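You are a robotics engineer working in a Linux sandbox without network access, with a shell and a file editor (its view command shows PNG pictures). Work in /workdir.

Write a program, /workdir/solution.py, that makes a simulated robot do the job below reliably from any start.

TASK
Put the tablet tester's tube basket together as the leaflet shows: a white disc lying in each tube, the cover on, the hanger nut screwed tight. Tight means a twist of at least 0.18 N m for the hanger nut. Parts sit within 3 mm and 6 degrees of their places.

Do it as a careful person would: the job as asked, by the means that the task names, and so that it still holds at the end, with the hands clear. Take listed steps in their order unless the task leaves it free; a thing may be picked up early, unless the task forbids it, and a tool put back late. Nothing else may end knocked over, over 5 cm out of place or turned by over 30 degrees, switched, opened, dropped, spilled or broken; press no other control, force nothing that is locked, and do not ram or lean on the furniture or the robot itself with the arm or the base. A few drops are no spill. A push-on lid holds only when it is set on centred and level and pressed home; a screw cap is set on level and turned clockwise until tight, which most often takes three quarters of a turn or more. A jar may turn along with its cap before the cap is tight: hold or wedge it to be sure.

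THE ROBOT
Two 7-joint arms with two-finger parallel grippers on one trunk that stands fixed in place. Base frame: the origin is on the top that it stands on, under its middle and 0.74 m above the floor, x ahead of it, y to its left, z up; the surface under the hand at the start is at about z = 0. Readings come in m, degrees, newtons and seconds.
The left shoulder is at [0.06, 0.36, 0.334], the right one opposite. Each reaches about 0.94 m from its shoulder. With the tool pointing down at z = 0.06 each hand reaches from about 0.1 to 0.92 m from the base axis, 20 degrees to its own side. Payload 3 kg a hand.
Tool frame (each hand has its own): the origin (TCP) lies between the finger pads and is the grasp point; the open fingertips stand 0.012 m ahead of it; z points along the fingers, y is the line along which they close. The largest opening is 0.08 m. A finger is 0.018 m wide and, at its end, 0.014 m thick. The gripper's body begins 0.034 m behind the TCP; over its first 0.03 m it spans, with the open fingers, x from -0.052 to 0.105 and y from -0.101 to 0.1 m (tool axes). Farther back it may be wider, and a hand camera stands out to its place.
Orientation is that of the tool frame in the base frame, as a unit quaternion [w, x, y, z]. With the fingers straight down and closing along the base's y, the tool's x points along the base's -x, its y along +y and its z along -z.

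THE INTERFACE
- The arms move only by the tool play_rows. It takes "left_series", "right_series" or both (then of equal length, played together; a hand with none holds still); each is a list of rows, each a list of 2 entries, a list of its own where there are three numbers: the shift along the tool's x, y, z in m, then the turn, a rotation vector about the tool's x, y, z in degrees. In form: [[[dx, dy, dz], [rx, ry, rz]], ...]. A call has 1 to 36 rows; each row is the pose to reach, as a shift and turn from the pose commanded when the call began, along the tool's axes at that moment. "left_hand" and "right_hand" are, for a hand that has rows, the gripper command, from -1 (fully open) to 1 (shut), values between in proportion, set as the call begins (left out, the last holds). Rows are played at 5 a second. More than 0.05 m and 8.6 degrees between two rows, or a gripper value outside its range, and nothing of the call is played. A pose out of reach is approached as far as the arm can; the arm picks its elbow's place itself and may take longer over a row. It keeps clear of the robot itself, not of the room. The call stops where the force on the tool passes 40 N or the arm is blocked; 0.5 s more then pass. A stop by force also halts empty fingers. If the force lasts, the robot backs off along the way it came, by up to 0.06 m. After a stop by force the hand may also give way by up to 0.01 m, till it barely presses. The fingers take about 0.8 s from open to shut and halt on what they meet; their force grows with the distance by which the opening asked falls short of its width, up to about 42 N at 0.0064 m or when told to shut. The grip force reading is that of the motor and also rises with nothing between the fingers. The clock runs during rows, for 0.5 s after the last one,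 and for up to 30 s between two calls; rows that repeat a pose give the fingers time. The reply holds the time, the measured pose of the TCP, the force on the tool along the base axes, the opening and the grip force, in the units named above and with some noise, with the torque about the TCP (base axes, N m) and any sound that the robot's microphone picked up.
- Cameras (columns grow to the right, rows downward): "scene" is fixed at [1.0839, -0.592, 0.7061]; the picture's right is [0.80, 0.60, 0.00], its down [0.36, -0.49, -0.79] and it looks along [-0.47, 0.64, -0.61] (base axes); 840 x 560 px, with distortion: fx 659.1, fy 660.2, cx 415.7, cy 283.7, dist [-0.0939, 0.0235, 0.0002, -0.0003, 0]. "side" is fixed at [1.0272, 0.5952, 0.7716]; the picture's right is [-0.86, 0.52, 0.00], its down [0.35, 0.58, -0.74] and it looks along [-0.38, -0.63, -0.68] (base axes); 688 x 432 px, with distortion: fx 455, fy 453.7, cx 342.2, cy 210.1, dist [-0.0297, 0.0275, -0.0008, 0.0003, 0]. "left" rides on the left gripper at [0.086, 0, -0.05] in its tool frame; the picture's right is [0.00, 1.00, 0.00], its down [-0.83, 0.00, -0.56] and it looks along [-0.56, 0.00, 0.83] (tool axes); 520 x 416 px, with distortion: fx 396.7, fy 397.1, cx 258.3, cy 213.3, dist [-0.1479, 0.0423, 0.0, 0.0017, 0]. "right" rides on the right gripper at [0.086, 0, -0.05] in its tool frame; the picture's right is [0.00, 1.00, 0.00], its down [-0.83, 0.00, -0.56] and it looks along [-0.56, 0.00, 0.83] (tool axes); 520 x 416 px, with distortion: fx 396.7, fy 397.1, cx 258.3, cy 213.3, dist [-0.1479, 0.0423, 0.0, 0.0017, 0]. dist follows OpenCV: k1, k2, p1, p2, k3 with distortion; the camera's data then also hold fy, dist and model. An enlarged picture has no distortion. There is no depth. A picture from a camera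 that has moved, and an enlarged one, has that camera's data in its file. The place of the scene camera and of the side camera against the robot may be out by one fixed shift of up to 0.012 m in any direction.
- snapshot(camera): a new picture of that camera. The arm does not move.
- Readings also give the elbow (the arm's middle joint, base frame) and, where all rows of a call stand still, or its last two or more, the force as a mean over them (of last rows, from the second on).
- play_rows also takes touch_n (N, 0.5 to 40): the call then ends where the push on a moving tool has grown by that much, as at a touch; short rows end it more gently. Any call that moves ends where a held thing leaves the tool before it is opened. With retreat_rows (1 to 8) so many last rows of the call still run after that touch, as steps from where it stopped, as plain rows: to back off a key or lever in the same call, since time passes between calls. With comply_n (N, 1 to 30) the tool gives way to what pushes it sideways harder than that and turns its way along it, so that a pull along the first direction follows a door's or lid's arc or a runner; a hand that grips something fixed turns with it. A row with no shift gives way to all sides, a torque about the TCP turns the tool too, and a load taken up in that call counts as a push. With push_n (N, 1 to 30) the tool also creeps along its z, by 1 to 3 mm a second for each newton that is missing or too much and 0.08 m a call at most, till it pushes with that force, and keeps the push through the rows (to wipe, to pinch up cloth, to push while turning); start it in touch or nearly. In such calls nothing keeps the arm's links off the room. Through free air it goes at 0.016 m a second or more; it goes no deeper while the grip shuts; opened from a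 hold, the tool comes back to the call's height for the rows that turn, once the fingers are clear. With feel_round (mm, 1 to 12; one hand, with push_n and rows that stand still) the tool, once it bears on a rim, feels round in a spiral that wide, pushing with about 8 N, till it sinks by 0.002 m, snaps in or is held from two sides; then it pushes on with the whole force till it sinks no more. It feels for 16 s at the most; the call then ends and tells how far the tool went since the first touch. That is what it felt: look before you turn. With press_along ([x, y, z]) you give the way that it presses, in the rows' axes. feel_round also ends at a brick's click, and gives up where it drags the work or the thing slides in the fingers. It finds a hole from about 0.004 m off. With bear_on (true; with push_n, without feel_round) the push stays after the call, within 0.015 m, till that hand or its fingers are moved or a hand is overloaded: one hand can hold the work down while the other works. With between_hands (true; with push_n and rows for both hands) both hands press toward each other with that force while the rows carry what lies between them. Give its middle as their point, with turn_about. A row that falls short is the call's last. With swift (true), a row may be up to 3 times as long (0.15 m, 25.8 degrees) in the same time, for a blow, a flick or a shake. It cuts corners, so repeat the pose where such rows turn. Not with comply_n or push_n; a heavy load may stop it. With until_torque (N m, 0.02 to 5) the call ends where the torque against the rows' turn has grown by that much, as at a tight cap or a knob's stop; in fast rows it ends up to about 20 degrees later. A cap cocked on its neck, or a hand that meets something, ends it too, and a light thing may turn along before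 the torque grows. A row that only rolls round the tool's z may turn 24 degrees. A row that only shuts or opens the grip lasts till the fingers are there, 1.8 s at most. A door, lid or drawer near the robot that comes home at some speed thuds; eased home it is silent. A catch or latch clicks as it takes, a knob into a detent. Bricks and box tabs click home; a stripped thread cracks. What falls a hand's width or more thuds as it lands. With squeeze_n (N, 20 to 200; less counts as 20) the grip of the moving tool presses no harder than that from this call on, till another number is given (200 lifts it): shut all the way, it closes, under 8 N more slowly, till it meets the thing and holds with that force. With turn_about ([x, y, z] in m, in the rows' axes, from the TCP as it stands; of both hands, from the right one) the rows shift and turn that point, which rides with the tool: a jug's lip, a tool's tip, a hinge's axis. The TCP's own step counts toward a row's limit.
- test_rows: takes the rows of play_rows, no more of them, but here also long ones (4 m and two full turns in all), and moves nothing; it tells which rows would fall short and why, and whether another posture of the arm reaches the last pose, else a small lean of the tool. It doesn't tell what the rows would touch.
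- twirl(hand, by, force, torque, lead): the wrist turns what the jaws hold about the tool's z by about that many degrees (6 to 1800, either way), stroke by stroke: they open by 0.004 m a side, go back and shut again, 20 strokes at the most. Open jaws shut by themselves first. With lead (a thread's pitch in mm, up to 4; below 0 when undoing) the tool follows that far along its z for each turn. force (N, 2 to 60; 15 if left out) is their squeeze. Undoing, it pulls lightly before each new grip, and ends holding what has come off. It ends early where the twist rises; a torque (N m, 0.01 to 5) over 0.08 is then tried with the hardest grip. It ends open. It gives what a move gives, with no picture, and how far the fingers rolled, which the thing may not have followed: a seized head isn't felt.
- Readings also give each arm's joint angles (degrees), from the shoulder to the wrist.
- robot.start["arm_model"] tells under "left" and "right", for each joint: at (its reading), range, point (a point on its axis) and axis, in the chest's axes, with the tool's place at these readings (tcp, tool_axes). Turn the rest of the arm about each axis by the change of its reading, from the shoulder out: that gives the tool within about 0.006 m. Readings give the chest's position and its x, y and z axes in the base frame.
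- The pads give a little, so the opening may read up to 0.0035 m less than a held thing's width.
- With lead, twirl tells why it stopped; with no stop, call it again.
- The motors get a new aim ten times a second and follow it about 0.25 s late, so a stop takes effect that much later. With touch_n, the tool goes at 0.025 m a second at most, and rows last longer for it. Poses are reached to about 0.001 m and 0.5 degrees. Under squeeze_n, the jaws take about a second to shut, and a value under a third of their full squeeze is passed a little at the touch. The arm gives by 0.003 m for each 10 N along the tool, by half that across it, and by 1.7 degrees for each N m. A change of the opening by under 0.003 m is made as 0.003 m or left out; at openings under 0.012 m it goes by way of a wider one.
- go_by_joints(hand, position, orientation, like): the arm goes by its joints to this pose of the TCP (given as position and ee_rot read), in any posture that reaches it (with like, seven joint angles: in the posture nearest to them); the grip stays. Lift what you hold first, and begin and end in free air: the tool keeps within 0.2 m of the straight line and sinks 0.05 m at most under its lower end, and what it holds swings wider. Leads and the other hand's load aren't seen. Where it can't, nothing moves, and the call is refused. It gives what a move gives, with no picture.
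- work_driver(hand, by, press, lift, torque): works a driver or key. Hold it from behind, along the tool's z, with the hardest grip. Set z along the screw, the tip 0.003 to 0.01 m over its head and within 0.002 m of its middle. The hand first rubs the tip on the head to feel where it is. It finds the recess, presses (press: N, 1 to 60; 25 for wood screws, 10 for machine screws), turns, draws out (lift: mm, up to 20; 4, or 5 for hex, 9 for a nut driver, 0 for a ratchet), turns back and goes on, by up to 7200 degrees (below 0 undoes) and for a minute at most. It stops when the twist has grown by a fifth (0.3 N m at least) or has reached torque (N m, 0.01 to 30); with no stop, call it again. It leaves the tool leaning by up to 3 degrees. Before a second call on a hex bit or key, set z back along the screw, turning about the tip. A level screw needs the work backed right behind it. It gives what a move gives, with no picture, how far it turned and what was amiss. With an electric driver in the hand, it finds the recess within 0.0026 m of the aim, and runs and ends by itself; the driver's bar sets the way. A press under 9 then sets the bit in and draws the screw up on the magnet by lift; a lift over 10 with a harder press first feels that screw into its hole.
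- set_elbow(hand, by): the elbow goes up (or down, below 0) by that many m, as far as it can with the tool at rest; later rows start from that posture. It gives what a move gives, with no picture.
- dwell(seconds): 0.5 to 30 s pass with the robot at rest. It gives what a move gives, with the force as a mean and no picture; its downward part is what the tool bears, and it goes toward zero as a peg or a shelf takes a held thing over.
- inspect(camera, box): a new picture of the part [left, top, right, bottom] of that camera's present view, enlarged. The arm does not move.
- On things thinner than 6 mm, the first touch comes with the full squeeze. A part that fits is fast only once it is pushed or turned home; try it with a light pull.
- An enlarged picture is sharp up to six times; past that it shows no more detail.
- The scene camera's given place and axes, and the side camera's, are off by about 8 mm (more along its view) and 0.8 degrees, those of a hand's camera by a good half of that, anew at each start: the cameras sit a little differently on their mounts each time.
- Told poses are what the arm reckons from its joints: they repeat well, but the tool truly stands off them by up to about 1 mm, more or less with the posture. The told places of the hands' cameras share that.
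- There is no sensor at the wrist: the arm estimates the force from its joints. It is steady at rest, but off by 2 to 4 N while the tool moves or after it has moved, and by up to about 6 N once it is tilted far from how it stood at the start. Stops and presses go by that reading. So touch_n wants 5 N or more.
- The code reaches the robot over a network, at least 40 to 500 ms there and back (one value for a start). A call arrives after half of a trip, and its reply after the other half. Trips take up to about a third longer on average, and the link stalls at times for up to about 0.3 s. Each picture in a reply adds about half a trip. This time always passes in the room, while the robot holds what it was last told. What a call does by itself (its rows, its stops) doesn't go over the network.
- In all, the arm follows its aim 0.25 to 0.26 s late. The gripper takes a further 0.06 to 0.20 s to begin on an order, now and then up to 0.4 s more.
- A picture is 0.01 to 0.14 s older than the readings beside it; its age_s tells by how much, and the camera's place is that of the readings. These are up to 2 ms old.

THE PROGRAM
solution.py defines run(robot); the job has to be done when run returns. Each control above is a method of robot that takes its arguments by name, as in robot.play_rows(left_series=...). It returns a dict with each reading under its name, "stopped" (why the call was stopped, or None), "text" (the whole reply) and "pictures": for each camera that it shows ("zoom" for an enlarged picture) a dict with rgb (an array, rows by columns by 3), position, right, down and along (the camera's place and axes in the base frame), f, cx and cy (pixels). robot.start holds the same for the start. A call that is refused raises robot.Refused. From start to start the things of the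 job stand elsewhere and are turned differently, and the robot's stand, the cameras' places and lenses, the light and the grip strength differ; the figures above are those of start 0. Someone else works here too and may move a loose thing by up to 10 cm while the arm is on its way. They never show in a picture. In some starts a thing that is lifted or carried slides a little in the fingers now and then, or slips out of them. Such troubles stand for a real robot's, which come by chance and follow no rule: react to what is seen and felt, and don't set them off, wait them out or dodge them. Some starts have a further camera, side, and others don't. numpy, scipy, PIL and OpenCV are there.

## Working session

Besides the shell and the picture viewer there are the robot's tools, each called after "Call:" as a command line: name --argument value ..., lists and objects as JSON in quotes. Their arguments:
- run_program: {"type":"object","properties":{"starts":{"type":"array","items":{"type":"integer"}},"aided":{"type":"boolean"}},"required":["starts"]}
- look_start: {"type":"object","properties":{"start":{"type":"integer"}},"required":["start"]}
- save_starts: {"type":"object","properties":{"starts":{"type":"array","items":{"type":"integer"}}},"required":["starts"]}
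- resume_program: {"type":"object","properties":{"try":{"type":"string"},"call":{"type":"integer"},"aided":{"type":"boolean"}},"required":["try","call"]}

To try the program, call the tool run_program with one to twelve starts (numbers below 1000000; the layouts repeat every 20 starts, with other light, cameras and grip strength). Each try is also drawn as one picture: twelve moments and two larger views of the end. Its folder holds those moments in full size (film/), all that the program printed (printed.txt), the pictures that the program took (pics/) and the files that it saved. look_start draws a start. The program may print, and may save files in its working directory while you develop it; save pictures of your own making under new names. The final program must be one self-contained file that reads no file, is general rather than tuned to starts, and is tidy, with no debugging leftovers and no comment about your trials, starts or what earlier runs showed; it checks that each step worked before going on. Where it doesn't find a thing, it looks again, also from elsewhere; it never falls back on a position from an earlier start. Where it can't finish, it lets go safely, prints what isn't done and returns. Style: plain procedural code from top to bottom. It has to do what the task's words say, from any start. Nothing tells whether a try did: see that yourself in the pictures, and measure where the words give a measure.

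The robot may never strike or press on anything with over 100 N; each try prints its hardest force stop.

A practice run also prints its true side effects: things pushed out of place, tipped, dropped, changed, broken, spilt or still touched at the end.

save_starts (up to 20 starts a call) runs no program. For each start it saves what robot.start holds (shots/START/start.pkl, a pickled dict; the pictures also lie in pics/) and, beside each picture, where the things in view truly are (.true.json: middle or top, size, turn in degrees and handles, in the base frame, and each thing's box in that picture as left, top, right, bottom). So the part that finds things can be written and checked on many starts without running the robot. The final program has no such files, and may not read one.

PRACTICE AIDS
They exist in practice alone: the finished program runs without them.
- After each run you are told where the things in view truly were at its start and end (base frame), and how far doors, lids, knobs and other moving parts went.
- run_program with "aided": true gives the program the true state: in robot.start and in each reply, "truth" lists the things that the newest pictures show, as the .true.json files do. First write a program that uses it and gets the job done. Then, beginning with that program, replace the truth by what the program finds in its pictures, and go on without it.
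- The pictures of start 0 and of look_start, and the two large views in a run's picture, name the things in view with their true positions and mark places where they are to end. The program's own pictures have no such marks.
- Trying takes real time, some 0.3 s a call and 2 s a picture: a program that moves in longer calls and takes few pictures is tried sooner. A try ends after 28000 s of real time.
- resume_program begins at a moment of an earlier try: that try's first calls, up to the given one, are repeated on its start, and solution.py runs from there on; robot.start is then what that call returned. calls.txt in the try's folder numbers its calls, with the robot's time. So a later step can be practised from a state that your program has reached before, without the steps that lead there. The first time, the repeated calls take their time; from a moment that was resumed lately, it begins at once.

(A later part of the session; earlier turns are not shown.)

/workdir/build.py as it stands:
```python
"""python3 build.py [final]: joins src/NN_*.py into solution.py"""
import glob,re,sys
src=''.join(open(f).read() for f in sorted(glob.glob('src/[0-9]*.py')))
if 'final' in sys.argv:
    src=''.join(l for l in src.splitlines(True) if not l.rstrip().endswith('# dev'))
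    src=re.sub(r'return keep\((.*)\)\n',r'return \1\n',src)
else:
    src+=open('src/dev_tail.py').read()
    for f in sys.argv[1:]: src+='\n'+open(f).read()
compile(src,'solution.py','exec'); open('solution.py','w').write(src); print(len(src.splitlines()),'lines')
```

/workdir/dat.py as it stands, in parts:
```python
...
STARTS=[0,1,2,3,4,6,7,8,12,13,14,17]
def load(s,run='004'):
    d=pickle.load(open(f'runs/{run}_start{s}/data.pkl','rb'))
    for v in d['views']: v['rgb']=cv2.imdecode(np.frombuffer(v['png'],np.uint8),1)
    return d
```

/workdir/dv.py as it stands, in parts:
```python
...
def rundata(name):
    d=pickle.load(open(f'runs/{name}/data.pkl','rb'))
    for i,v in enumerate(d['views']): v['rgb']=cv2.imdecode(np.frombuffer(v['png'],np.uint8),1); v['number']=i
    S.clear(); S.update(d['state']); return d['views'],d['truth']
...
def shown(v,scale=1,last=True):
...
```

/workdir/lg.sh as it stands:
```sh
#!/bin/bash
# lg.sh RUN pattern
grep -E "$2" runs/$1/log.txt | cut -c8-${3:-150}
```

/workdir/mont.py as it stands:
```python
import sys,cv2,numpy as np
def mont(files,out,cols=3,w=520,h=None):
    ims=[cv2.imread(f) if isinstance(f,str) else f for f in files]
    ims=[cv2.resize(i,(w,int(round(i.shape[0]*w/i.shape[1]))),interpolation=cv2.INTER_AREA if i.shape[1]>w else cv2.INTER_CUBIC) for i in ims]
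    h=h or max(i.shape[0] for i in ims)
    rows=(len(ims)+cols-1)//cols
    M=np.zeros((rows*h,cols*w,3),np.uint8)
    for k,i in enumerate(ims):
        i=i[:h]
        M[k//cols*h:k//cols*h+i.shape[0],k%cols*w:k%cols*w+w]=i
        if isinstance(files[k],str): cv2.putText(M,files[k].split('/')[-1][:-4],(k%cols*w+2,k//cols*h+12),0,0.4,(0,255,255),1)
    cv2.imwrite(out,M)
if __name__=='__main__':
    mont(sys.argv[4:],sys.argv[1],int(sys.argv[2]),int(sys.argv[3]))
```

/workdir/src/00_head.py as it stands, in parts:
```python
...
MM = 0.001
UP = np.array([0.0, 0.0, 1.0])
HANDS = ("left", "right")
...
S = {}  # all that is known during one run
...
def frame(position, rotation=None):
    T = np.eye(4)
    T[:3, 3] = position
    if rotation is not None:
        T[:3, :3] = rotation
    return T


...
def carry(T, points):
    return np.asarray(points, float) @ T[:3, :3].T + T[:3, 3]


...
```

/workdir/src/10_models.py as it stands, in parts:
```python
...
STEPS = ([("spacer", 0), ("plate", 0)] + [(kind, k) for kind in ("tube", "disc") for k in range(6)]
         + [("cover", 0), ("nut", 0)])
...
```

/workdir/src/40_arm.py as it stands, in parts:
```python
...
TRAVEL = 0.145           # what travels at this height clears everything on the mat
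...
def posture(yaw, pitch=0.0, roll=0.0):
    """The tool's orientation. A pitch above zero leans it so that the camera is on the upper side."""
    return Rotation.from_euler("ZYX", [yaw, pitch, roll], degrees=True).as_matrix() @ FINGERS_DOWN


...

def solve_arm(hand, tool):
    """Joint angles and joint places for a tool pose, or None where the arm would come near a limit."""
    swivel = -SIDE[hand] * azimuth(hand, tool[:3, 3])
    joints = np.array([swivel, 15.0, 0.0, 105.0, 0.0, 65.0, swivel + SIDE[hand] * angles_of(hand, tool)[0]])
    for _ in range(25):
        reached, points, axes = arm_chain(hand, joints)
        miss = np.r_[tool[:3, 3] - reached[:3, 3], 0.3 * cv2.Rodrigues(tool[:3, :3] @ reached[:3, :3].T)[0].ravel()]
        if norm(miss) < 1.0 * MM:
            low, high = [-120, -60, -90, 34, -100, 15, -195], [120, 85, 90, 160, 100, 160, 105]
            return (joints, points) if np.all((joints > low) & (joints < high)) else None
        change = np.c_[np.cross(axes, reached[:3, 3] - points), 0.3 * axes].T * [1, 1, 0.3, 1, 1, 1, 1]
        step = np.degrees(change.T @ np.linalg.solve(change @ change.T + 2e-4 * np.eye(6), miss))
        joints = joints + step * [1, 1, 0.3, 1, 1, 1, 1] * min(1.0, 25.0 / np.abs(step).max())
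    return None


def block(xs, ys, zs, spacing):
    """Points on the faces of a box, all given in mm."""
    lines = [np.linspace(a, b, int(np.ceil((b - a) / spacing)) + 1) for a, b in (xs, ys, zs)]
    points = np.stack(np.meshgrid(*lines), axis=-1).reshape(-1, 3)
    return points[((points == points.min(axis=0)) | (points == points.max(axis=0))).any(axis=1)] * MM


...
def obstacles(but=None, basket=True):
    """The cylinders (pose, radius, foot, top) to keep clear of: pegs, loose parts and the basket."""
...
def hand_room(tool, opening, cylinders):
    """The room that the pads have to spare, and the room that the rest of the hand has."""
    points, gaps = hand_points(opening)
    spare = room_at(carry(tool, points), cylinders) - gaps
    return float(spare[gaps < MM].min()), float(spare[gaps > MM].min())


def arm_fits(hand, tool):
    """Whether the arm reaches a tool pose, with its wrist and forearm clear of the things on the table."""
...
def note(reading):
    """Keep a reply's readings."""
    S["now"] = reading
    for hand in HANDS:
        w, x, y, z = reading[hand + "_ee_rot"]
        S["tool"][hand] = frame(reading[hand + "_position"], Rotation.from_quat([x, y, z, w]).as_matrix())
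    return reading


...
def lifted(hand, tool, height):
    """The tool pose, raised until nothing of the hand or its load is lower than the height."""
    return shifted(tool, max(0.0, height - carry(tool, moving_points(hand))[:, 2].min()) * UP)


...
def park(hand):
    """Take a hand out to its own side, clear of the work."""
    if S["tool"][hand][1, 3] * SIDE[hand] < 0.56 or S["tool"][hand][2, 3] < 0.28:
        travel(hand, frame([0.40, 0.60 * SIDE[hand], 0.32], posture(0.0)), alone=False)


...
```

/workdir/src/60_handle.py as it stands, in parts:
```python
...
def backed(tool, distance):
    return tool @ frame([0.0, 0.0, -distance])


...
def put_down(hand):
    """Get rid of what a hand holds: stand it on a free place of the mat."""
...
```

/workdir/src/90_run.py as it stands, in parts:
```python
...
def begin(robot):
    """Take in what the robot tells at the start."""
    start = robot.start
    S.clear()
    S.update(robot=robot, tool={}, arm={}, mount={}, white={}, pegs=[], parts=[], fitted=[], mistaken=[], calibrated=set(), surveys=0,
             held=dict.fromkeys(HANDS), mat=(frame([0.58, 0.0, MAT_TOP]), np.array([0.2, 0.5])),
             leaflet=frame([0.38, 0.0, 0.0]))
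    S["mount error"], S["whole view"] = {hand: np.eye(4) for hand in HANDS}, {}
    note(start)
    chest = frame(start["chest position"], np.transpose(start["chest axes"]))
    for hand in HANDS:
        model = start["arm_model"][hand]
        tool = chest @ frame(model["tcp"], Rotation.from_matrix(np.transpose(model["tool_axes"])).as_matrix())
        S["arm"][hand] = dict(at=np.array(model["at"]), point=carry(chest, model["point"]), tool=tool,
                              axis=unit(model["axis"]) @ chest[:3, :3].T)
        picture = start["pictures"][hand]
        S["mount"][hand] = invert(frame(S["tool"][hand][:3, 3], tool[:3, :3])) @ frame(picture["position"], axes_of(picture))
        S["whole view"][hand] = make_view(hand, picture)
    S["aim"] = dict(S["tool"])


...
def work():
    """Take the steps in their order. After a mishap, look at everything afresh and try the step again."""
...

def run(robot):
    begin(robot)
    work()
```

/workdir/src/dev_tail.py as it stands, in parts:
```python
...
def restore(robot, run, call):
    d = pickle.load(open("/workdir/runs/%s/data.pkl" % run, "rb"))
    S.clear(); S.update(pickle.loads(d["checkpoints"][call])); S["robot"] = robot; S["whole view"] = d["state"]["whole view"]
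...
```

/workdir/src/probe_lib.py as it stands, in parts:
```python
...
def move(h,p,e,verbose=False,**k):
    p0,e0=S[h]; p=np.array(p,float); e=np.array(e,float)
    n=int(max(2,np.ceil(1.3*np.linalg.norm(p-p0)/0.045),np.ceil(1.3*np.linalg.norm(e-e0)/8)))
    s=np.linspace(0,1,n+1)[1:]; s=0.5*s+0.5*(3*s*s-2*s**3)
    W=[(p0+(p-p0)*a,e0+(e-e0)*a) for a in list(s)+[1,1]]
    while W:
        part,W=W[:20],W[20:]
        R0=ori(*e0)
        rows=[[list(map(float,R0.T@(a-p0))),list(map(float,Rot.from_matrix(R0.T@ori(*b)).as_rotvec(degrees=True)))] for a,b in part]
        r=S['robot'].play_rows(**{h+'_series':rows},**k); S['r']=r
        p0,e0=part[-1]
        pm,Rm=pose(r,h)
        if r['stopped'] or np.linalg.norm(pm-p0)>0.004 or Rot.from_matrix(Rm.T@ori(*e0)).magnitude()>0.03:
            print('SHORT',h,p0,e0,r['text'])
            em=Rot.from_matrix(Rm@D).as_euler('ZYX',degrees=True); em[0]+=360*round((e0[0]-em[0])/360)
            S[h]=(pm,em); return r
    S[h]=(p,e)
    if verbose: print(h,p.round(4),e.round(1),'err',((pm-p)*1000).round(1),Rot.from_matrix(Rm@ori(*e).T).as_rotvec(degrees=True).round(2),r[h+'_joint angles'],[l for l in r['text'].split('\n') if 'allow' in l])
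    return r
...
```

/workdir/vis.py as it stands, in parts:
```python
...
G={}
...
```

```bash
cd /workdir && ./lg.sh 014_start45 "measure|check|holes|TROUBLE|CHECK|stand|enter|take " 135 | head -120
```

```text
c0 v-1 CHECKPOINT 0 fitted 0
c53 v23 measure left spacer 0.93 [656.30 9.53 9.18] tilt 0.01 moved [0.19 0.47 0.41] true-est [-0.30 -0.53 -0.18] true tilt 0
c56 v24 take left spacer 0.90 shift [0.26 0.11 0.10] angles [-180.00 -0.01 0.00] open 30.00
c66 v26 enter spacer 0 rise 29.00 short -0.32 [-0.30 -0.50 0.10]
c70 v27 check spacer 0 0.79 [-0.18 -0.07 0.15 -0.01 -0.10 -0.00] true-est [-0.07 -0.62 0.03] true tilt 0
c70 v27 CHECKPOINT 70 fitted 1
c74 v29 measure left plate 0.94 [684.08 175.48 8.97] tilt 0.01 moved [-0.12 0.21 -0.30] true-est [-0.08 -0.48 0.03] true tilt 0
c76 v30 take left plate 0.92 shift [-0.13 0.04 0.24] angles [-105.00 -0.01 -0.01] open 36.00
c86 v32 enter plate 0 rise 5.50 short 0.02 [0.60 -0.20 -0.20]
c90 v33 check plate 0 0.86 [0.13 0.03 0.16 -0.05 0.02 0.12] true-est [-0.30 -0.68 -0.03] true tilt 0
c90 v33 CHECKPOINT 90 fitted 2
c95 v35 measure right tube 0.91 [663.83 -115.76 8.80] tilt 0.08 moved [-0.20 -0.02 0.05] true-est [0.15 -0.19 0.45] true tilt 0
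c97 v36 take right tube 0.91 shift [0.08 -0.13 0.09] angles [75.00 -0.07 0.05] open 39.80
c110 v39 enter tube 0 rise 0.00 short -0.25 [0.10 0.50 1.60]
c114 v40 check tube 0 0.89 [-0.11 -0.20 -0.59 0.01 -0.00 -0.00] true-est [0.24 0.10 0.34] true tilt 0
c114 v40 CHECKPOINT 114 fitted 3
c118 v42 measure right tube 0.95 [461.00 -30.90 9.03] tilt 0.05 moved [-0.23 -0.04 0.12] true-est [0.01 -0.07 0.22] true tilt 0
c120 v43 take right tube 0.91 shift [-0.03 -0.26 -0.19] angles [45.00 -0.05 0.03] open 39.80
c133 v46 enter tube 1 rise 0.00 short 0.29 [1.00 -0.40 -0.80]
c137 v47 check tube 1 0.94 [0.16 -0.02 -0.31 0.00 0.00 0.00] true-est [0.15 0.76 0.25] true tilt 0
c137 v47 CHECKPOINT 137 fitted 4
c141 v49 measure right tube 0.95 [563.98 -105.94 8.69] tilt 0.05 moved [-0.36 0.18 -0.13] true-est [-0.00 -0.03 0.56] true tilt 
c143 v50 take right tube 0.92 shift [0.06 -0.04 0.00] angles [30.00 0.01 0.05] open 39.80
c156 v53 enter tube 2 rise 0.00 short 0.09 [0.00 0.20 0.40]
c160 v54 check tube 2 0.91 [-0.11 -0.07 -0.24 0.00 -0.00 0.00] true-est [-0.21 -0.50 0.52] true tilt 0
c160 v54 CHECKPOINT 160 fitted 5
c164 v56 measure right tube 0.92 [462.05 -319.86 8.69] tilt 0.06 moved [0.09 0.19 -0.37] true-est [-0.05 -0.11 0.56] true tilt 0
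c166 v57 take right tube 0.91 shift [-0.00 0.00 -0.07] angles [60.00 -0.05 0.02] open 39.80
c179 v60 enter tube 3 rise 0.00 short 5.33 [0.20 -0.50 -0.90]
c183 v61 enter tube 3 rise 0.00 short -0.19 [0.00 -0.10 0.80]
c187 v62 check tube 3 0.93 [-0.08 0.11 -0.24 -0.00 -0.00 0.00] true-est [0.27 -0.16 0.34] true tilt 0
c187 v62 CHECKPOINT 187 fitted 6
c192 v64 measure left tube 0.88 [703.98 43.60 8.95] tilt 0.02 moved [-0.24 0.51 0.18] true-est [0.02 -0.62 0.30] true tilt 0
c194 v65 take left tube 0.84 shift [-0.16 0.04 -0.03] angles [-75.00 -0.02 0.00] open 39.80
c207 v68 enter tube 4 rise 0.00 short -0.21 [-1.70 0.70 0.90]
c211 v69 check tube 4 0.87 [0.07 -0.09 -0.27 0.00 0.00 -0.00] true-est [0.31 -0.38 0.63] true tilt 0
c211 v69 CHECKPOINT 211 fitted 7
c216 v71 measure right tube 0.86 [703.13 -259.96 8.68] tilt 0.03 moved [-0.15 -0.16 -0.11] true-est [-0.12 -0.03 0.57] true tilt
c218 v72 take right tube 0.87 shift [0.17 0.10 0.01] angles [15.00 -0.03 -0.00] open 39.80
c231 v75 enter tube 5 rise 9.00 short -0.16 [-0.30 0.70 1.10]
c235 v76 check tube 5 0.86 [-0.16 -0.11 -0.22 0.00 -0.00 -0.00] true-est [-0.41 -0.02 0.38] true tilt 0
c235 v76 CHECKPOINT 235 fitted 8
c240 v78 measure left disc 0.99 [630.05 270.69 9.06] tilt 0.00 moved [-0.01 0.38 0.06] true-est [-0.05 -0.69 0.19] true tilt 0
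c242 v79 take left disc 0.99 shift [-0.16 -0.21 -0.03] angles [-15.00 -0.00 0.00] open 34.70
c252 v81 enter disc 0 rise 75.50 short -0.96 [0.10 0.30 0.70]
c256 v82 holes 0 [0.51 0.01 0.01 0.03]
c256 v82 CHECKPOINT 256 fitted 9
c260 v84 measure left disc 0.99 [646.05 80.72 9.34] tilt 0.00 moved [-0.12 0.47 0.50] true-est [-0.05 -0.72 -0.09] true tilt 0
c262 v85 take left disc 0.99 shift [-0.01 0.28 -0.10] angles [-120.00 0.00 0.00] open 34.70
c272 v87 enter disc 1 rise 75.00 short -0.00 [0.10 0.40 1.90]
c276 v88 holes 1 [0.51 0.02 0.02 0.03]
c276 v88 CHECKPOINT 276 fitted 10
c280 v90 measure left disc 0.99 [597.87 356.56 9.12] tilt 0.00 moved [-0.19 0.36 -0.06] true-est [0.13 -0.56 0.13] true tilt 0
c282 v91 take left disc 0.99 shift [-0.14 0.14 -0.05] angles [-45.00 0.00 -0.00] open 34.70
c292 v93 enter disc 2 rise 75.00 short 0.47 [0.60 -1.00 1.50]
c296 v94 holes 2 [0.54 0.02 0.02 0.02]
c296 v94 CHECKPOINT 296 fitted 11
c300 v96 measure left disc 0.99 [502.98 82.50 9.02] tilt 0.00 moved [-0.16 0.40 0.16] true-est [0.02 -0.50 0.23] true tilt 0
c302 v97 take left disc 0.99 shift [-0.09 0.11 -0.01] angles [-75.00 -0.00 0.00] open 34.70
c312 v99 enter disc 3 rise 75.50 short 0.29 [0.00 0.90 -0.40]
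c316 v100 holes 3 [0.53 0.02 0.04 0.03]
c316 v100 CHECKPOINT 316 fitted 12
c320 v102 measure left disc 0.99 [720.08 300.55 8.98] tilt 0.00 moved [0.10 0.27 -0.08] true-est [-0.08 -0.55 0.27] true tilt 0
c322 v103 take left disc 0.96 shift [-0.20 -0.13 -0.02] angles [-90.00 -0.00 -0.00] open 34.70
c332 v105 enter disc 4 rise 75.00 short 0.48 [-0.80 0.60 1.00]
c336 v106 holes 4 [0.54 0.00 0.02 0.04]
c336 v106 CHECKPOINT 336 fitted 13
c340 v108 measure left disc 0.99 [487.95 380.49 9.14] tilt 0.00 moved [0.12 0.41 -0.19] true-est [0.05 -0.49 0.11] true tilt 0
c344 v110 measure left cover 0.90 [464.05 267.59 8.97] tilt 0.02 moved [0.18 0.21 -0.51] true-est [-0.05 -0.59 -0.22] true tilt 
c347 v111 take right cover 0.79 shift [-0.08 -0.71 0.01] angles [60.00 -0.02 -0.00] open 32.00
c361 v114 measure left disc 0.99 [488.05 380.42 9.11] tilt 0.00 moved [0.10 -0.07 -0.04] true-est [-0.05 -0.42 0.14] true tilt 0
c361 v114 TROUBLE no hand can get at the disc
c361 v114 CHECKPOINT 361 fitted 13
c399 v130 measure left disc 0.99 [487.95 380.30 8.91] tilt 0.00 moved [0.05 -0.08 -0.08] true-est [0.05 -0.30 0.34] true tilt 0
c399 v130 TROUBLE no hand can get at the disc
c399 v130 CHECKPOINT 399 fitted 13
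c437 v146 measure left disc 0.99 [488.02 380.63 9.07] tilt 0.00 moved [-0.15 0.35 0.08] true-est [-0.02 -0.63 0.18] true tilt 0
c437 v146 TROUBLE no hand can get at the disc
c437 v146 CHECKPOINT 437 fitted 13
c475 v162 measure left disc 0.99 [487.71 380.48 9.42] tilt 0.00 moved [-0.12 0.26 0.31] true-est [0.29 -0.48 -0.17] true tilt 0
c475 v162 TROUBLE no hand can get at the disc
c475 v162 CHECKPOINT 475 fitted 13
c513 v178 measure left disc 0.99 [487.72 380.55 8.96] tilt 0.00 moved [-0.04 0.26 -0.05] true-est [0.28 -0.55 0.29] true tilt 0
c513 v178 TROUBLE no hand can get at the disc
c513 v178 CHECKPOINT 513 fitted 13
c551 v194 measure left disc 0.99 [487.83 380.43 9.16] tilt 0.00 moved [0.06 0.15 -0.00] true-est [0.17 -0.43 0.09] true tilt 0
c551 v194 TROUBLE no hand can get at the disc
```

View /workdir/runs/014_start45/film.png

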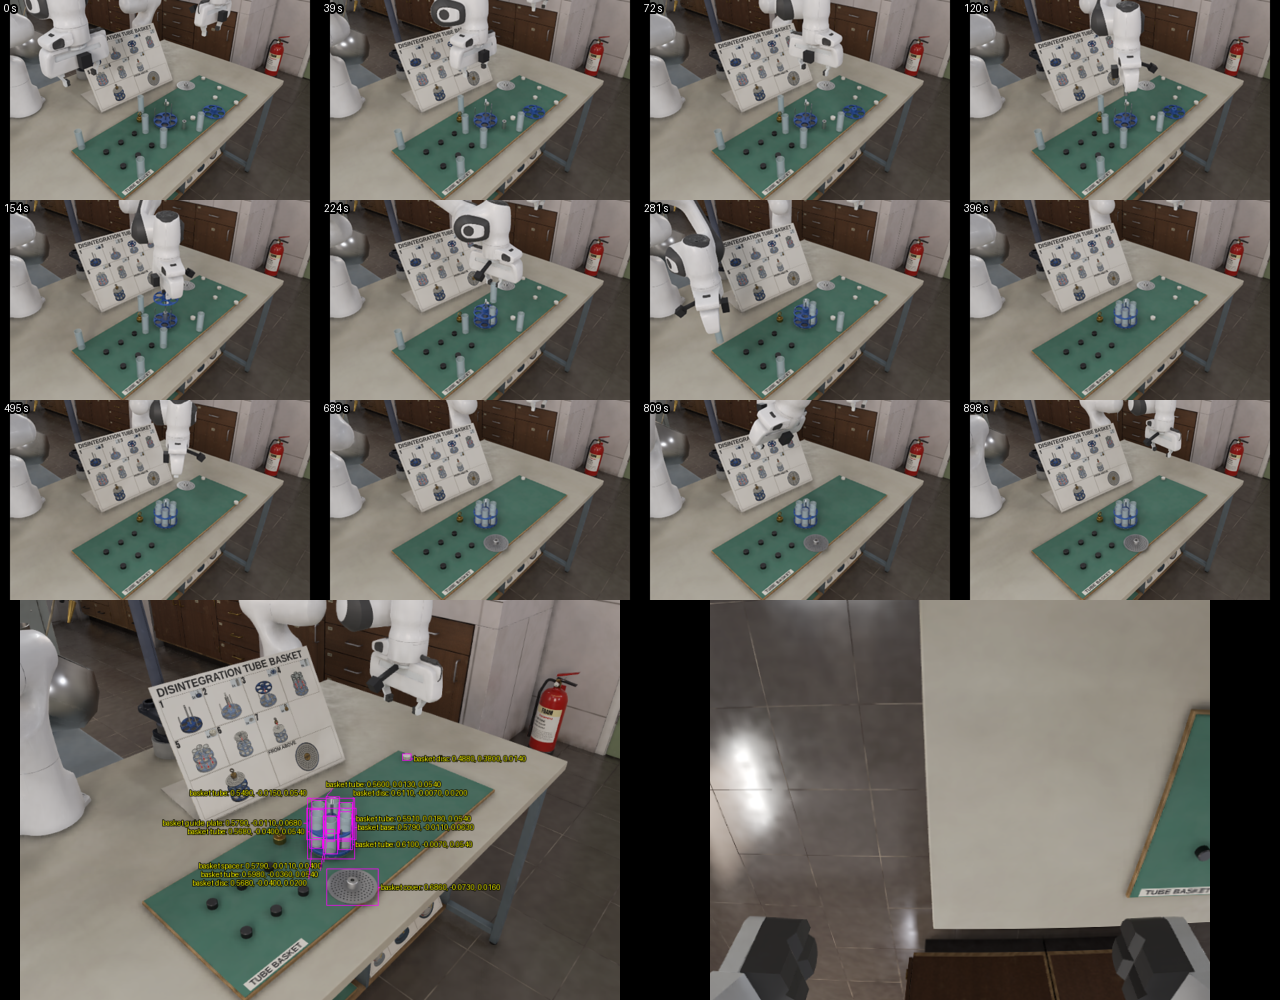

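```bash
cd /workdir && cat > t14.py <<'EOF'
from dv import *
V,T=rundata('014_start45')
S['now']={'left_grip_width':0.08,'right_grip_width':0.08}
p=[q for q in S['parts'] if q['kind']=='disc'][0]
print(p['pose'].round(4), S['mat'], [q['kind'] for q in S['parts']], np.round(S['pegs'],3))
for yaw in range(-180,180,45):
    tool=frame(carry(p['pose'],(9.5-5.5+12)*MM*UP),posture(yaw))
    print(yaw, np.round(hand_room(tool,0.0347,obstacles(but=p)),4), arm_fits('left',tool), arm_fits('left',backed(tool,.03)), arm_fits('left',lifted('left',tool,TRAVEL+.07)), None if solve_arm('left',tool) is None else solve_arm('left',tool)[0].round())
EOF
OMP_NUM_THREADS=1 python3 t14.py; ./lg.sh 014_start45 "pegs" 135
```

```text
[[ 1.     -0.     -0.      0.4878]
 [ 0.      1.      0.      0.3804]
 [ 0.     -0.      1.      0.0092]
 [ 0.      0.      0.      1.    ]] (array([[1.    , 0.    , 0.    , 0.585 ],
       [0.    , 1.    , 0.    , 0.0255],
       [0.    , 0.    , 1.    , 0.009 ],
       [0.    , 0.    , 0.    , 1.    ]]), array([0.13799999, 0.378     ])) ['cover', 'nut', 'disc'] [[ 0.546 -0.21   0.   ]
 [ 0.636 -0.21   0.   ]
 [ 0.634 -0.145  0.   ]
 [ 0.544 -0.145  0.   ]
 [ 0.634 -0.274  0.   ]
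 [ 0.546 -0.273  0.   ]]
-180 [0.0034 0.0262] False False True None
-135 [0.0034 0.0262] False False True None
-90 [0.0034 0.0262] False False True None
-45 [0.0034 0.0262] False False True None
0 [0.0034 0.0262] False False True None
45 [0.0034 0.0262] False False True None
90 [0.0034 0.0262] False False True None
135 [0.0034 0.0262] False False False None
c49 v21 pegs 6
c394 v128 pegs 6
c432 v144 pegs 6
c470 v160 pegs 6
c508 v176 pegs 6
c546 v192 pegs 6
```

```bash
cd /workdir && cat > t14.py <<'EOF'
from dv import *
V,T=rundata('014_start45')
import inspect
src=open('src/40_arm.py').read(); a=src.index('def solve_arm'); b=src.index('def block')
exec(src[a:b].replace('solve_arm','solve2').replace('return (joints, points) if np.all((joints > low) & (joints < high)) else None','return joints'),G)
for x in (0.40,0.45,0.488,0.55):
  for y in (0.2,0.3,0.38,0.45):
    j=G['solve2']('left',frame([x,y,0.025],posture(-45)))
    print(x,y,None if j is None else j.round())
import pickle
d=pickle.load(open('shots/0/start.pkl','rb')); print(d['arm_model']['left']['range'])
import collections
# joints seen in runs when low
for v in V:
    r=v['read']; h=v['hand']
    if r[h+'_position'][2]<0.07: print(h,np.round(r[h+'_position'],3),r[h+'_joint angles'],G['solve2'](h,v['tool']).round())
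EOF
OMP_NUM_THREADS=1 python3 t14.py
```

```text
0.4 0.2 [ 25.  18.  -0. 158.  -0.   4. -20.]
0.4 0.3 [ 10.  16.  -0. 163.  -0.   1. -35.]
0.4 0.38 [ -3.  16.  -0. 163.  -0.   1. -48.]
0.4 0.45 [-15.  17.  -0. 162.  -0.   2. -60.]
0.45 0.2 [ 22.  21.   0. 150.  -0.   9. -23.]
0.45 0.3 [  9.  19.   0. 154.  -0.   6. -36.]
0.45 0.38 [ -3.  19.   0. 155.  -0.   6. -48.]
0.45 0.45 [-13.  20.   0. 153.  -0.   7. -58.]
0.488 0.2 [ 21.  24.   0. 143.  -0.  13. -24.]
0.488 0.3 [  8.  22.   0. 148.  -0.  10. -37.]
0.488 0.38 [ -3.  22.   0. 148.  -0.  10. -48.]
0.488 0.45 [-12.  23.   0. 147.  -0.  11. -57.]
0.55 0.2 [ 18.  29.   0. 132.  -0.  19. -27.]
0.55 0.3 [  7.  27.   0. 136.  -0.  16. -38.]
0.55 0.38 [ -2.  27.   0. 137.  -0.  16. -47.]
0.55 0.45 [-10.  28.   0. 135.  -0.  17. -55.]
[[-164.0, 164.0], [-99.0, 99.0], [-164.0, 164.0], [6.0, 174.0], [-164.0, 164.0], [-33.0, 179.0], [-209.0, 119.0]]
left [0.656 0.01  0.067] [0.9, 52.7, 35.9, 90.2, -37.8, 49.7, -128.8] [  31.   45.   -0.   92.   -0.   43. -149.]
left [0.684 0.175 0.052] [-4.2, 43.5, 22.0, 102.2, -24.3, 39.0, -73.6] [ 17.  41.  -0. 103.  -0.  36. -88.]
left [0.63  0.27  0.044] [-30.0, 41.6, 37.6, 117.3, -44.0, 36.0, 23.0] [  9.  33.  -0. 120.  -1.  27.  -6.]
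left [0.646 0.08  0.045] [-19.1, 59.3, 51.3, 98.9, -57.7, 52.5, -62.5] [ 26.  42.   0. 103.   0.  36. -95.]
left [0.598 0.357 0.045] [-44.7, 39.0, 41.6, 125.0, -48.7, 33.7, -11.5] [  0.  28.   0. 128.  -0.  23. -44.]
left [0.503 0.082 0.045] [-17.6, 39.6, 45.3, 127.4, -53.3, 34.5, -6.7] [ 32.  27.  -0. 131.  -0.  22. -43.]
left [0.72  0.301 0.045] [-31.7, 54.8, 42.3, 96.6, -47.7, 48.1, -57.7] [  5.  43.  -0. 100.  -0.  37. -85.]
right [0.467 0.267 0.045] [44.4, 59.6, 18.1, 71.2, -20.0, 52.3, 6.6] [57. 57. -0. 72. -0. 50. -3.]
right [ 0.686 -0.073  0.046] [5.0, 50.0, 22.8, 91.4, -25.6, 43.6, -80.8] [ 25.  47.  -0.  93.  -0.  40. -95.]
```

```bash
cd /workdir && sed -i 's/low, high = \[-120, -60, -90, 34, -100, 15, -195\], \[120, 85, 90, 160, 100, 160, 105\]/low, high = [-120, -60, -90, 34, -100, -15, -195], [120, 85, 90, 165, 100, 160, 105]/' src/40_arm.py && python3 build.py && cat bench.py vis.py; ls runs | tr '\n' ' '
```

```text
1845 lines
"""detection benchmark: python3 bench.py [old] [run names...]"""
from dv import *
import time,os
cal=pickle.load(open('cal.pkl','rb'))
NAME={'plate':'basket guide plate'}
def old(s):
    d=load(s); S.clear(); S.update(held=dict.fromkeys(HANDS),fitted=[],mistaken=[],surveys=1,white={},parts=[],pegs=[]); V=[]
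    for v in d['views']:
        if v['tag']!='survey': continue
        q=v['read']['ee_rot']; T=frame(v['read']['position'],Rotation.from_quat(q[1:]+q[:1]).as_matrix())
        V.append(dict(hand=v['hand'],rgb=v['rgb'],tool=T,told=frame(v['position'],axes_of(v)),opening=0.08,focal=np.array([v['f'],v['fy']]),centre=np.array([v['cx'],v['cy']]),dist=np.array(v['dist'])))
    V=[v for i,v in enumerate(V) if i not in (4,10)]
    S['mount error']=cal[s][0]['mount error']
    for h in HANDS: S['white'][h]=table_colour([v for v in V if v['hand']==h])
    return V,d['truth']
def new(name):
    V,T=rundata(name); S.update(held=dict.fromkeys(HANDS),fitted=[],mistaken=[],surveys=1,parts=[],pegs=[]); return V[:12],V[0]['truth'] and T or T
def show(V,parts):
    im=cv2.cvtColor(np.clip(plan_of(V,'light',0.012)*170,0,255).astype(np.uint8),cv2.COLOR_GRAY2BGR)
    im[~open_table(),0]=0
    P=lambda p:tuple(plan_cells(p).round().astype(int))
    for p in parts:
        c=cv2.findContours(footprint(p['kind'],p['pose'],0),0,1)[0]; cv2.drawContours(im,c,-1,(0,0,255),2)
    for p in S['pegs']: cv2.circle(im,P(p),7,(0,255,0),2)
    return im
def compare(kind,parts,T):
    tr=[t for t in T if t['name']==NAME.get(kind,'basket '+kind)]; o=[]; good=[]; x=None
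    for p in sorted(S['dev found'][kind],key=lambda p:-p['support']):
        m=middle_of(kind,p['pose']); used=any(p is q for q in parts)
        if tr:
            t=min(tr,key=lambda t:norm(m-t['centre'])); e=norm(m-t['centre'])*1000; dt=abs(min(tilt_of(p['pose']),180-tilt_of(p['pose']))-min(t['tilt'],180-t['tilt']))
        else: e=dt=0
        if used:
            if e<3.5 and dt<8: good.append(p['support'])
            else: o.append('%.2f(!e%.0f t%.0f @%.0f,%.0f)'%(p['support'],e,dt,m[0]*1e3,m[1]*1e3))
            if kind=='nut': o.append('t%.0f'%tilt_of(p['pose']))
        elif e>=8 and x is None: x=p['support']
    miss=[t for t in tr if not any(norm(middle_of(kind,p['pose'])-t['centre'])<0.008 for p in parts if p['kind']==kind)]
    return kind[:2]+' '+('%.2f'%min(good) if good else '')+' '.join(['']+o)+(' x%.2f'%x if x else '')+''.join(' MISS(%.0f,%.0f t%d)'%(t['centre'][0]*1e3,t['centre'][1]*1e3,t['tilt']) for t in miss)
def one(name):
    V,T=old(name) if isinstance(name,int) else new(name)
    t0=time.time()
    for v in V: colour_layers(v)
    find_furniture(V); me=S['mount error']; S['mount error']={h:np.eye(4) for h in HANDS}
    b=find_basket(V)[0]; S['mount error']=me; tb=[t for t in T if t['name']=='basket base'][0]
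    S['basket']=frame([tb['centre'][0],tb['centre'][1],MAT_TOP])
    parts,S['pegs']=find_loose(V,dict(plate=1,cover=1,nut=1,tube=6,spacer=1,disc=6))
    txt='%s %.0fs base e%.0f pegs %d | '%(name,time.time()-t0,norm(b[:2,3]-tb['centre'][:2])*1e3,len(S['pegs']))+' | '.join(compare(k,parts,T) for k in ('plate','cover','nut','tube','spacer','disc'))
    return txt,show(V,parts)
if __name__=='__main__':
    from multiprocessing import Pool
    cv2.setNumThreads(1)
    names=[n for a in sys.argv[1:] for n in (STARTS if a=='old' else [int(a)] if a.isdigit() else [os.path.basename(g) for g in sorted(glob.glob('runs/'+a))])]
    with Pool(2) as P: R=P.map(one,names,1)
    for t,_ in R: print(t)
    mont([i for _,i in R],'v/a.png',3,520)
import pickle,cv2,numpy as np,glob
from mont import mont
G={}
def lib(*names):
    src=''.join(open(f).read() for f in sorted(glob.glob('src/[0-9]*.py')) if not names or f[4:6] in names)
    exec(compile(src,'lib','exec'),G); return G
from dat import *
from scipy.spatial.transform import Rotation
def views_of(s,run='004'):
    d=load(s,run); S=G['S']; S['mount error']={h:np.eye(4) for h in ('left','right')}; V=[]
    for v in d['views']:
        q=v['read']['ee_rot']; T=G['frame'](v['read']['position'],Rotation.from_quat(q[1:]+q[:1]).as_matrix())
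        w=G['make_view'](v['hand'],v,T,0.08); w['tag']=v['tag']; V.append(w)
    S['white']={}
    for h in ('left','right'):
        px=np.concatenate([w['rgb'][:300].reshape(-1,3) for w in V if w['hand']==h and w['tag']=='survey']).astype(float)
        l=px.sum(1); S['white'][h]=np.median(px[l>np.percentile(l,70)],axis=0)
    return V,d['truth']
def draw(model,pose,view,scale=2,img=None,col=(0,0,255),screens=()):
    im=cv2.resize(view['rgb'][...,::-1].copy(),None,fx=scale,fy=scale,interpolation=cv2.INTER_CUBIC) if img is None else img
    p,t,n=G['edges_in_view'](model,pose,view,0.001,screens)
    for u in G['project'](view,G['carry'](pose,p))[0]:
        cv2.circle(im,tuple(int(round(a)) for a in (u+0.5)*scale-0.5),1,col,-1)
    return im
def rectify(view,pose,z,half,res=0.0001):
    n=int(half/res); g=np.arange(-n,n+1)*res; X,Y=np.meshgrid(g,-g)
    P=G['carry'](pose,np.stack([X,Y,0*X+z],-1)); px=G['project'](view,P)[0].astype(np.float32)
    return cv2.remap(view['rgb'][...,::-1].copy(),px,None,cv2.INTER_CUBIC)
002_start9 003_start0 004_start0 004_start1 004_start12 004_start13 004_start14 004_start17 004_start2 004_start3 004_start4 004_start6 004_start7 004_start8 005_start23 005_start25 005_start28 005_start29 005_start30 005_start31 005_start32 005_start35 005_start36 005_start37 005_start38 005_start39 006_start25 007_start25 008_start25 009_start25 010_start25 011_start25 012_start25 013_start25 014_start45 
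```

```bash
cd /workdir && sed -n 334,338p runs/014_start45/calls.txt | cut -c1-100; cat > rs.sh <<'EOF'
#!/bin/bash
# rs.sh RUN CALL [body file]: build a solution that resumes from a checkpoint
cat > src/resume_dev.py <<EOT
def _run(robot):
    restore(robot, "$1", $2)
$( [ -n "$3" ] && cat $3 || echo "    job()" )
EOT
python3 build.py src/resume_dev.py
EOF
chmod +x rs.sh; python3 - <<'EOF'
p='/workdir/src/90_run.py'
s=open(p).read()
a=s.index('def run(robot):')
s=s[:a]+'''def finish():
    """Put down what is still held, take both hands clear of the work and tell how far the job got."""
    for hand in HANDS:
        for tidy in (get_clear, lambda: S["held"][hand] and put_down(hand), lambda: park(hand)):
            try:
                tidy()
            except (Trouble, S["robot"].Refused) as trouble:
                print(f"While clearing away: {trouble}.")
    undone = [kind for kind, number in STEPS if (kind, number) not in S["fitted"]]
    print("Not done: " + ", ".join(undone) + "." if undone else "The basket is together and its nut is tight.")


def job():
    work()
    finish()


def run(robot):
    begin(robot)
    job()
'''
open(p,'w').write(s)
EOF
./rs.sh 014_start45 336
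```

```text
334 549.8 s play_rows
335 551.8 s play_rows
336 551.9 s inspect
337 556.5 s play_rows
338 556.5 s inspect
1866 lines
```

Call:
resume_program --try "014_start45" --call 336 --aided true

```text
start 45: the program ran to its end; ended at 1018 s after 325 calls; force stops 0; side effects: none; picture: runs/015_start45/film.png
truly, at the start (base frame, m): basket base middle [0.579, -0.011, 0.063], turned 7.0 degrees; basket spacer middle [0.656, 0.009, 0.027], turned -165.0 degrees; basket guide plate middle [0.684, 0.175, 0.019], turned 138.0 degrees; basket tube middle [0.703, -0.26, 0.048], turned 16.0 degrees; basket disc middle [0.598, 0.356, 0.014], turned -89.0 degrees; basket tube middle [0.664, -0.116, 0.048], turned 90.0 degrees; basket disc middle [0.646, 0.08, 0.014], turned -53.0 degrees; basket tube middle [0.461, -0.031, 0.048], turned -18.0 degrees; basket disc middle [0.72, 0.3, 0.014], turned 145.0 degrees; basket tube middle [0.462, -0.32, 0.048], turned 98.0 degrees; basket disc middle [0.63, 0.27, 0.014], turned -86.0 degrees; basket tube middle [0.564, -0.106, 0.048], turned -62.0 degrees; basket disc middle [0.503, 0.082, 0.014], turned 101.0 degrees; basket tube middle [0.704, 0.043, 0.048], turned -136.0 degrees; basket disc middle [0.488, 0.38, 0.014], turned -146.0 degrees; basket cover middle [0.464, 0.267, 0.016], turned 67.0 degrees
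truly, at the end (base frame, m): basket base middle [0.579, -0.011, 0.063], turned 8.0 degrees; basket spacer middle [0.579, -0.011, 0.04], turned -112.0 degrees; basket guide plate middle [0.579, -0.011, 0.068], turned 128.0 degrees; basket tube middle [0.598, -0.036, 0.054], turned 69.0 degrees; basket disc middle [0.56, 0.013, 0.02], turned -93.0 degrees; basket tube middle [0.61, -0.007, 0.054], turned 68.0 degrees; basket disc middle [0.591, 0.017, 0.02], turned -46.0 degrees; basket tube middle [0.591, 0.018, 0.054], turned 35.0 degrees; basket disc middle [0.568, -0.04, 0.02], turned 153.0 degrees; basket tube middle [0.549, -0.015, 0.054], turned 91.0 degrees; basket disc middle [0.611, -0.007, 0.02], turned -108.0 degrees; basket tube middle [0.56, 0.013, 0.054], turned -100.0 degrees; basket disc middle [0.548, -0.015, 0.02], turned 122.0 degrees; basket tube middle [0.568, -0.04, 0.054], turned -143.0 degrees; basket disc middle [0.599, -0.036, 0.02], turned -141.0 degrees; basket cover middle [0.58, -0.011, 0.1], turned 75.0 degrees
At the nut: the nut is not where it was seen.
At the nut: no nut is to be found.
At the nut: no nut is to be found.
At the nut: no nut is to be found.
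At the nut: the nut is not where it was seen.
At the nut: no nut is to be found.
Not done: nut.
```

```bash
cd /workdir && ./lg.sh 015_start45 "measure|check|holes|TROUBLE|CHECK|stand|enter|take |aim|held|basket|found|calib" 150 | head -60
```

```text
c336 v-1 CHECKPOINT 336 fitted 13
c340 v1 measure left disc 0.99 [487.92 380.42 8.96] tilt 0.00 moved [0.09 0.35 -0.37] true-est [0.08 -0.42 0.29] true tilt 0
c342 v2 take left disc 0.99 shift [-0.09 -0.00 -0.02] angles [-90.00 -0.00 0.00] open 34.70
c347 v3 held disc 0.82 change [-0.12 -0.05 -0.57 0.06 -0.66 -0.00]
c347 v3 basket 0.71 change [-0.25 -0.10 -0.03 -0.01 0.01 0.03]
c347 v3 aim disc 5 122.00 miss [1.28 -0.33 0.23 -0.67 0.07 -0.00] yaw -82.21
c350 v4 held disc 0.81 change [-0.16 -0.04 -0.54 0.03 -0.66 -0.00]
c350 v4 basket 0.68 change [0.23 0.10 -0.07 -0.02 -0.00 0.02]
c350 v4 aim disc 5 82.00 miss [0.48 -0.36 -0.24 0.03 0.06 -0.06] yaw -82.19
c352 v4 enter disc 5 rise 75.50 short 0.06 [-1.00 -0.50 0.60]
c356 v5 basket 0.69 change [0.02 -0.25 -0.04 -0.03 0.00 -0.03]
c356 v5 holes 5 [0.53 0.00 0.00 0.00]
c356 v5 CHECKPOINT 356 fitted 14
c360 v7 measure left cover 0.90 [464.11 267.50 9.19] tilt 0.01 moved [0.23 0.11 -0.29] true-est [-0.10 -0.50 -0.44] true tilt 0
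c362 v8 take left cover 0.85 shift [0.02 0.08 -0.06] angles [-120.00 0.01 0.00] open 32.00
c367 v9 held cover 0.80 change [-0.26 -0.04 -0.13 -0.04 0.10 0.00]
c367 v9 basket 0.64 change [-0.11 0.42 0.01 0.01 0.02 0.04]
c367 v9 aim cover 0 44.50 miss [0.96 -0.39 0.88 0.18 -0.33 0.10] yaw -112.18
c370 v10 held cover 0.84 change [-0.29 -0.06 -0.15 -0.05 0.07 0.00]
c370 v10 basket 0.60 change [-0.01 -0.12 0.22 0.03 0.01 0.00]
c370 v10 aim cover 0 28.50 miss [0.16 0.35 -0.22 -0.18 0.03 0.10] yaw -112.18
c372 v10 enter cover 0 rise 0.00 short 0.08 [-0.40 -0.80 0.70]
c376 v11 basket 0.72 change [-0.13 -0.07 0.07 0.01 -0.00 0.29]
c376 v11 check cover 0 0.89 [0.57 0.17 0.15 0.07 -0.02 -0.00] true-est [0.66 -0.10 0.29] true tilt 0
c376 v11 CHECKPOINT 376 fitted 15
c381 v13 measure right nut 0.36 [500.19 -75.53 8.95] tilt 0.00 moved [-0.98 -0.17 0.08] 
c381 v13 TROUBLE the nut is not where it was seen
c381 v13 CHECKPOINT 381 fitted 15
c410 v25 find basket [[0.73 [579.64 -11.11 8.80]]]
c415 v27 basket again 0.57 [579.44 -11.27 9.48]
c440 v39 TROUBLE no nut is to be found
c440 v39 CHECKPOINT 440 fitted 15
c469 v51 find basket [[0.74 [579.70 -10.85 9.04]]]
c473 v53 basket again 0.54 [579.47 -11.14 8.93]
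c498 v65 TROUBLE no nut is to be found
c498 v65 CHECKPOINT 498 fitted 15
c527 v77 find basket [[0.69 [580.05 -10.82 9.34]]]
c531 v79 basket again 0.54 [579.50 -11.00 9.04]
c556 v91 TROUBLE no nut is to be found
c556 v91 CHECKPOINT 556 fitted 15
c585 v103 find basket [[0.74 [579.50 -11.25 9.12]]]
c589 v105 basket again 0.55 [579.41 -10.96 9.05]
c589 v105 found nut 0.33 [500.98 -75.29 9.02] 0.14 
c593 v107 measure right nut 0.38 [499.74 -75.82 9.14] tilt 0.00 moved [-1.25 -0.52 0.12] 
c593 v107 TROUBLE the nut is not where it was seen
c593 v107 CHECKPOINT 593 fitted 15
c622 v119 find basket [[0.72 [579.85 -10.78 9.14]]]
c627 v121 basket again 0.57 [579.55 -11.13 9.09]
c652 v133 TROUBLE no nut is to be found
```

```bash
cd /workdir && python3 - <<'EOF'
from dv import *
V,T=rundata('015_start45')
mont([shown(V[i],last=False) for i in (12,13,106,107)]+[shown(V[i]) for i in (10,11)],'v/a.png',3,520)
EOF
```

```text
(no output)
```

View /workdir/v/a.png

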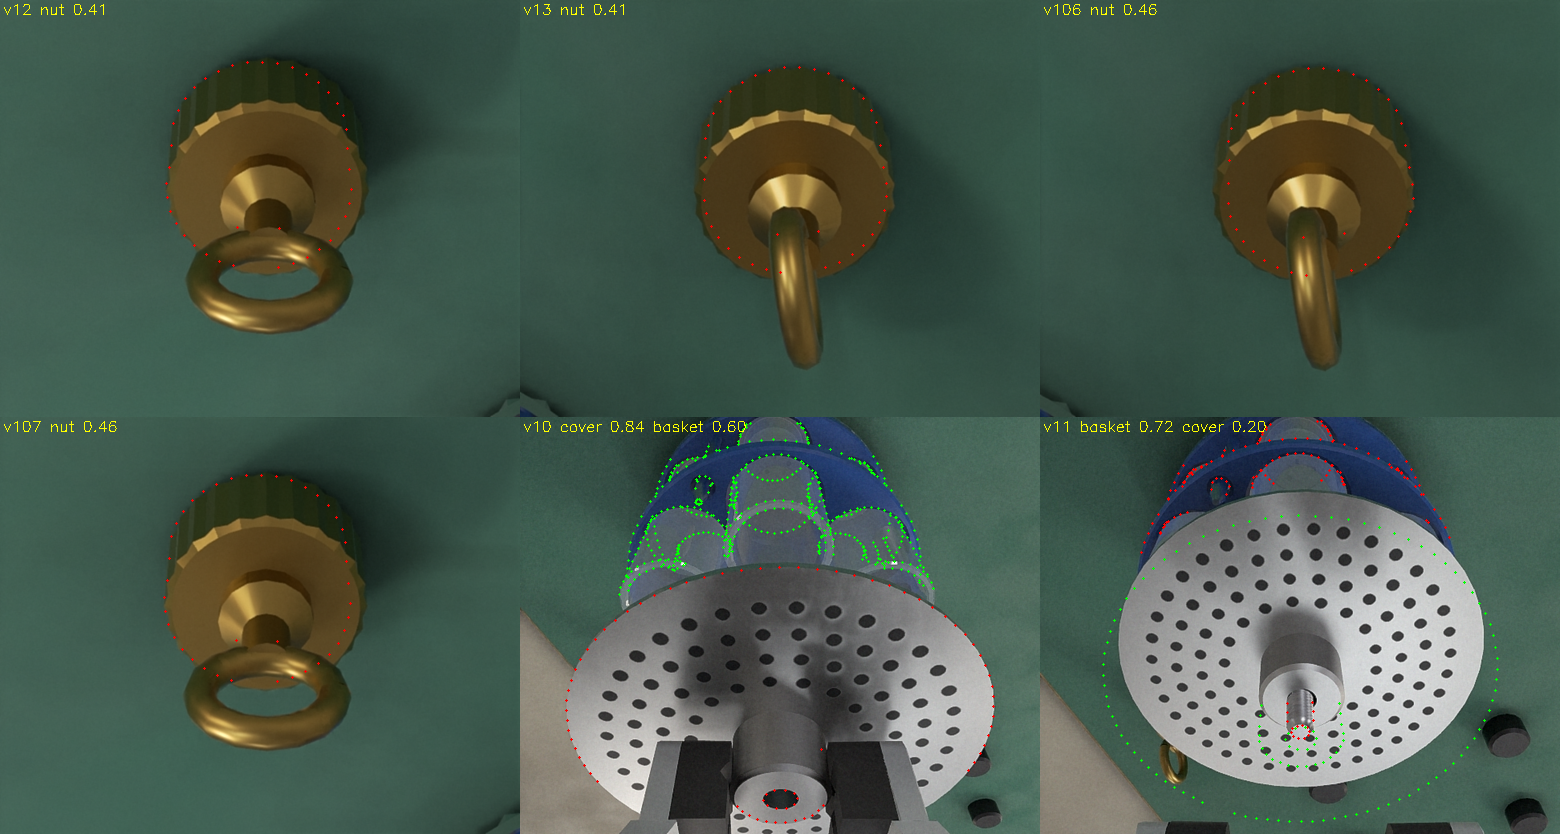

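```bash
cd /workdir && cat dat.py && python3 - <<'EOF'
from dv import *
ims=[]
for s in STARTS:
    d=load(s)
    vs=[v for v in d['views'] if isinstance(v['tag'],tuple) and 'nut' in str(v['tag'][0])]
    for v in vs[:1]:
        im=v['rgb'][...,::-1].copy(); cv2.putText(im,'s%d f%.0f'%(s,v['f']),(3,24),0,0.9,(0,255,255),2); ims.append(im)
print(len(ims))
mont(ims,'v/a.png',4,340)
EOF
```

```text
import pickle,cv2,numpy as np,glob
STARTS=[0,1,2,3,4,6,7,8,12,13,14,17]
def load(s,run='004'):
    d=pickle.load(open(f'runs/{run}_start{s}/data.pkl','rb'))
    for v in d['views']: v['rgb']=cv2.imdecode(np.frombuffer(v['png'],np.uint8),1)
    return d
12
```

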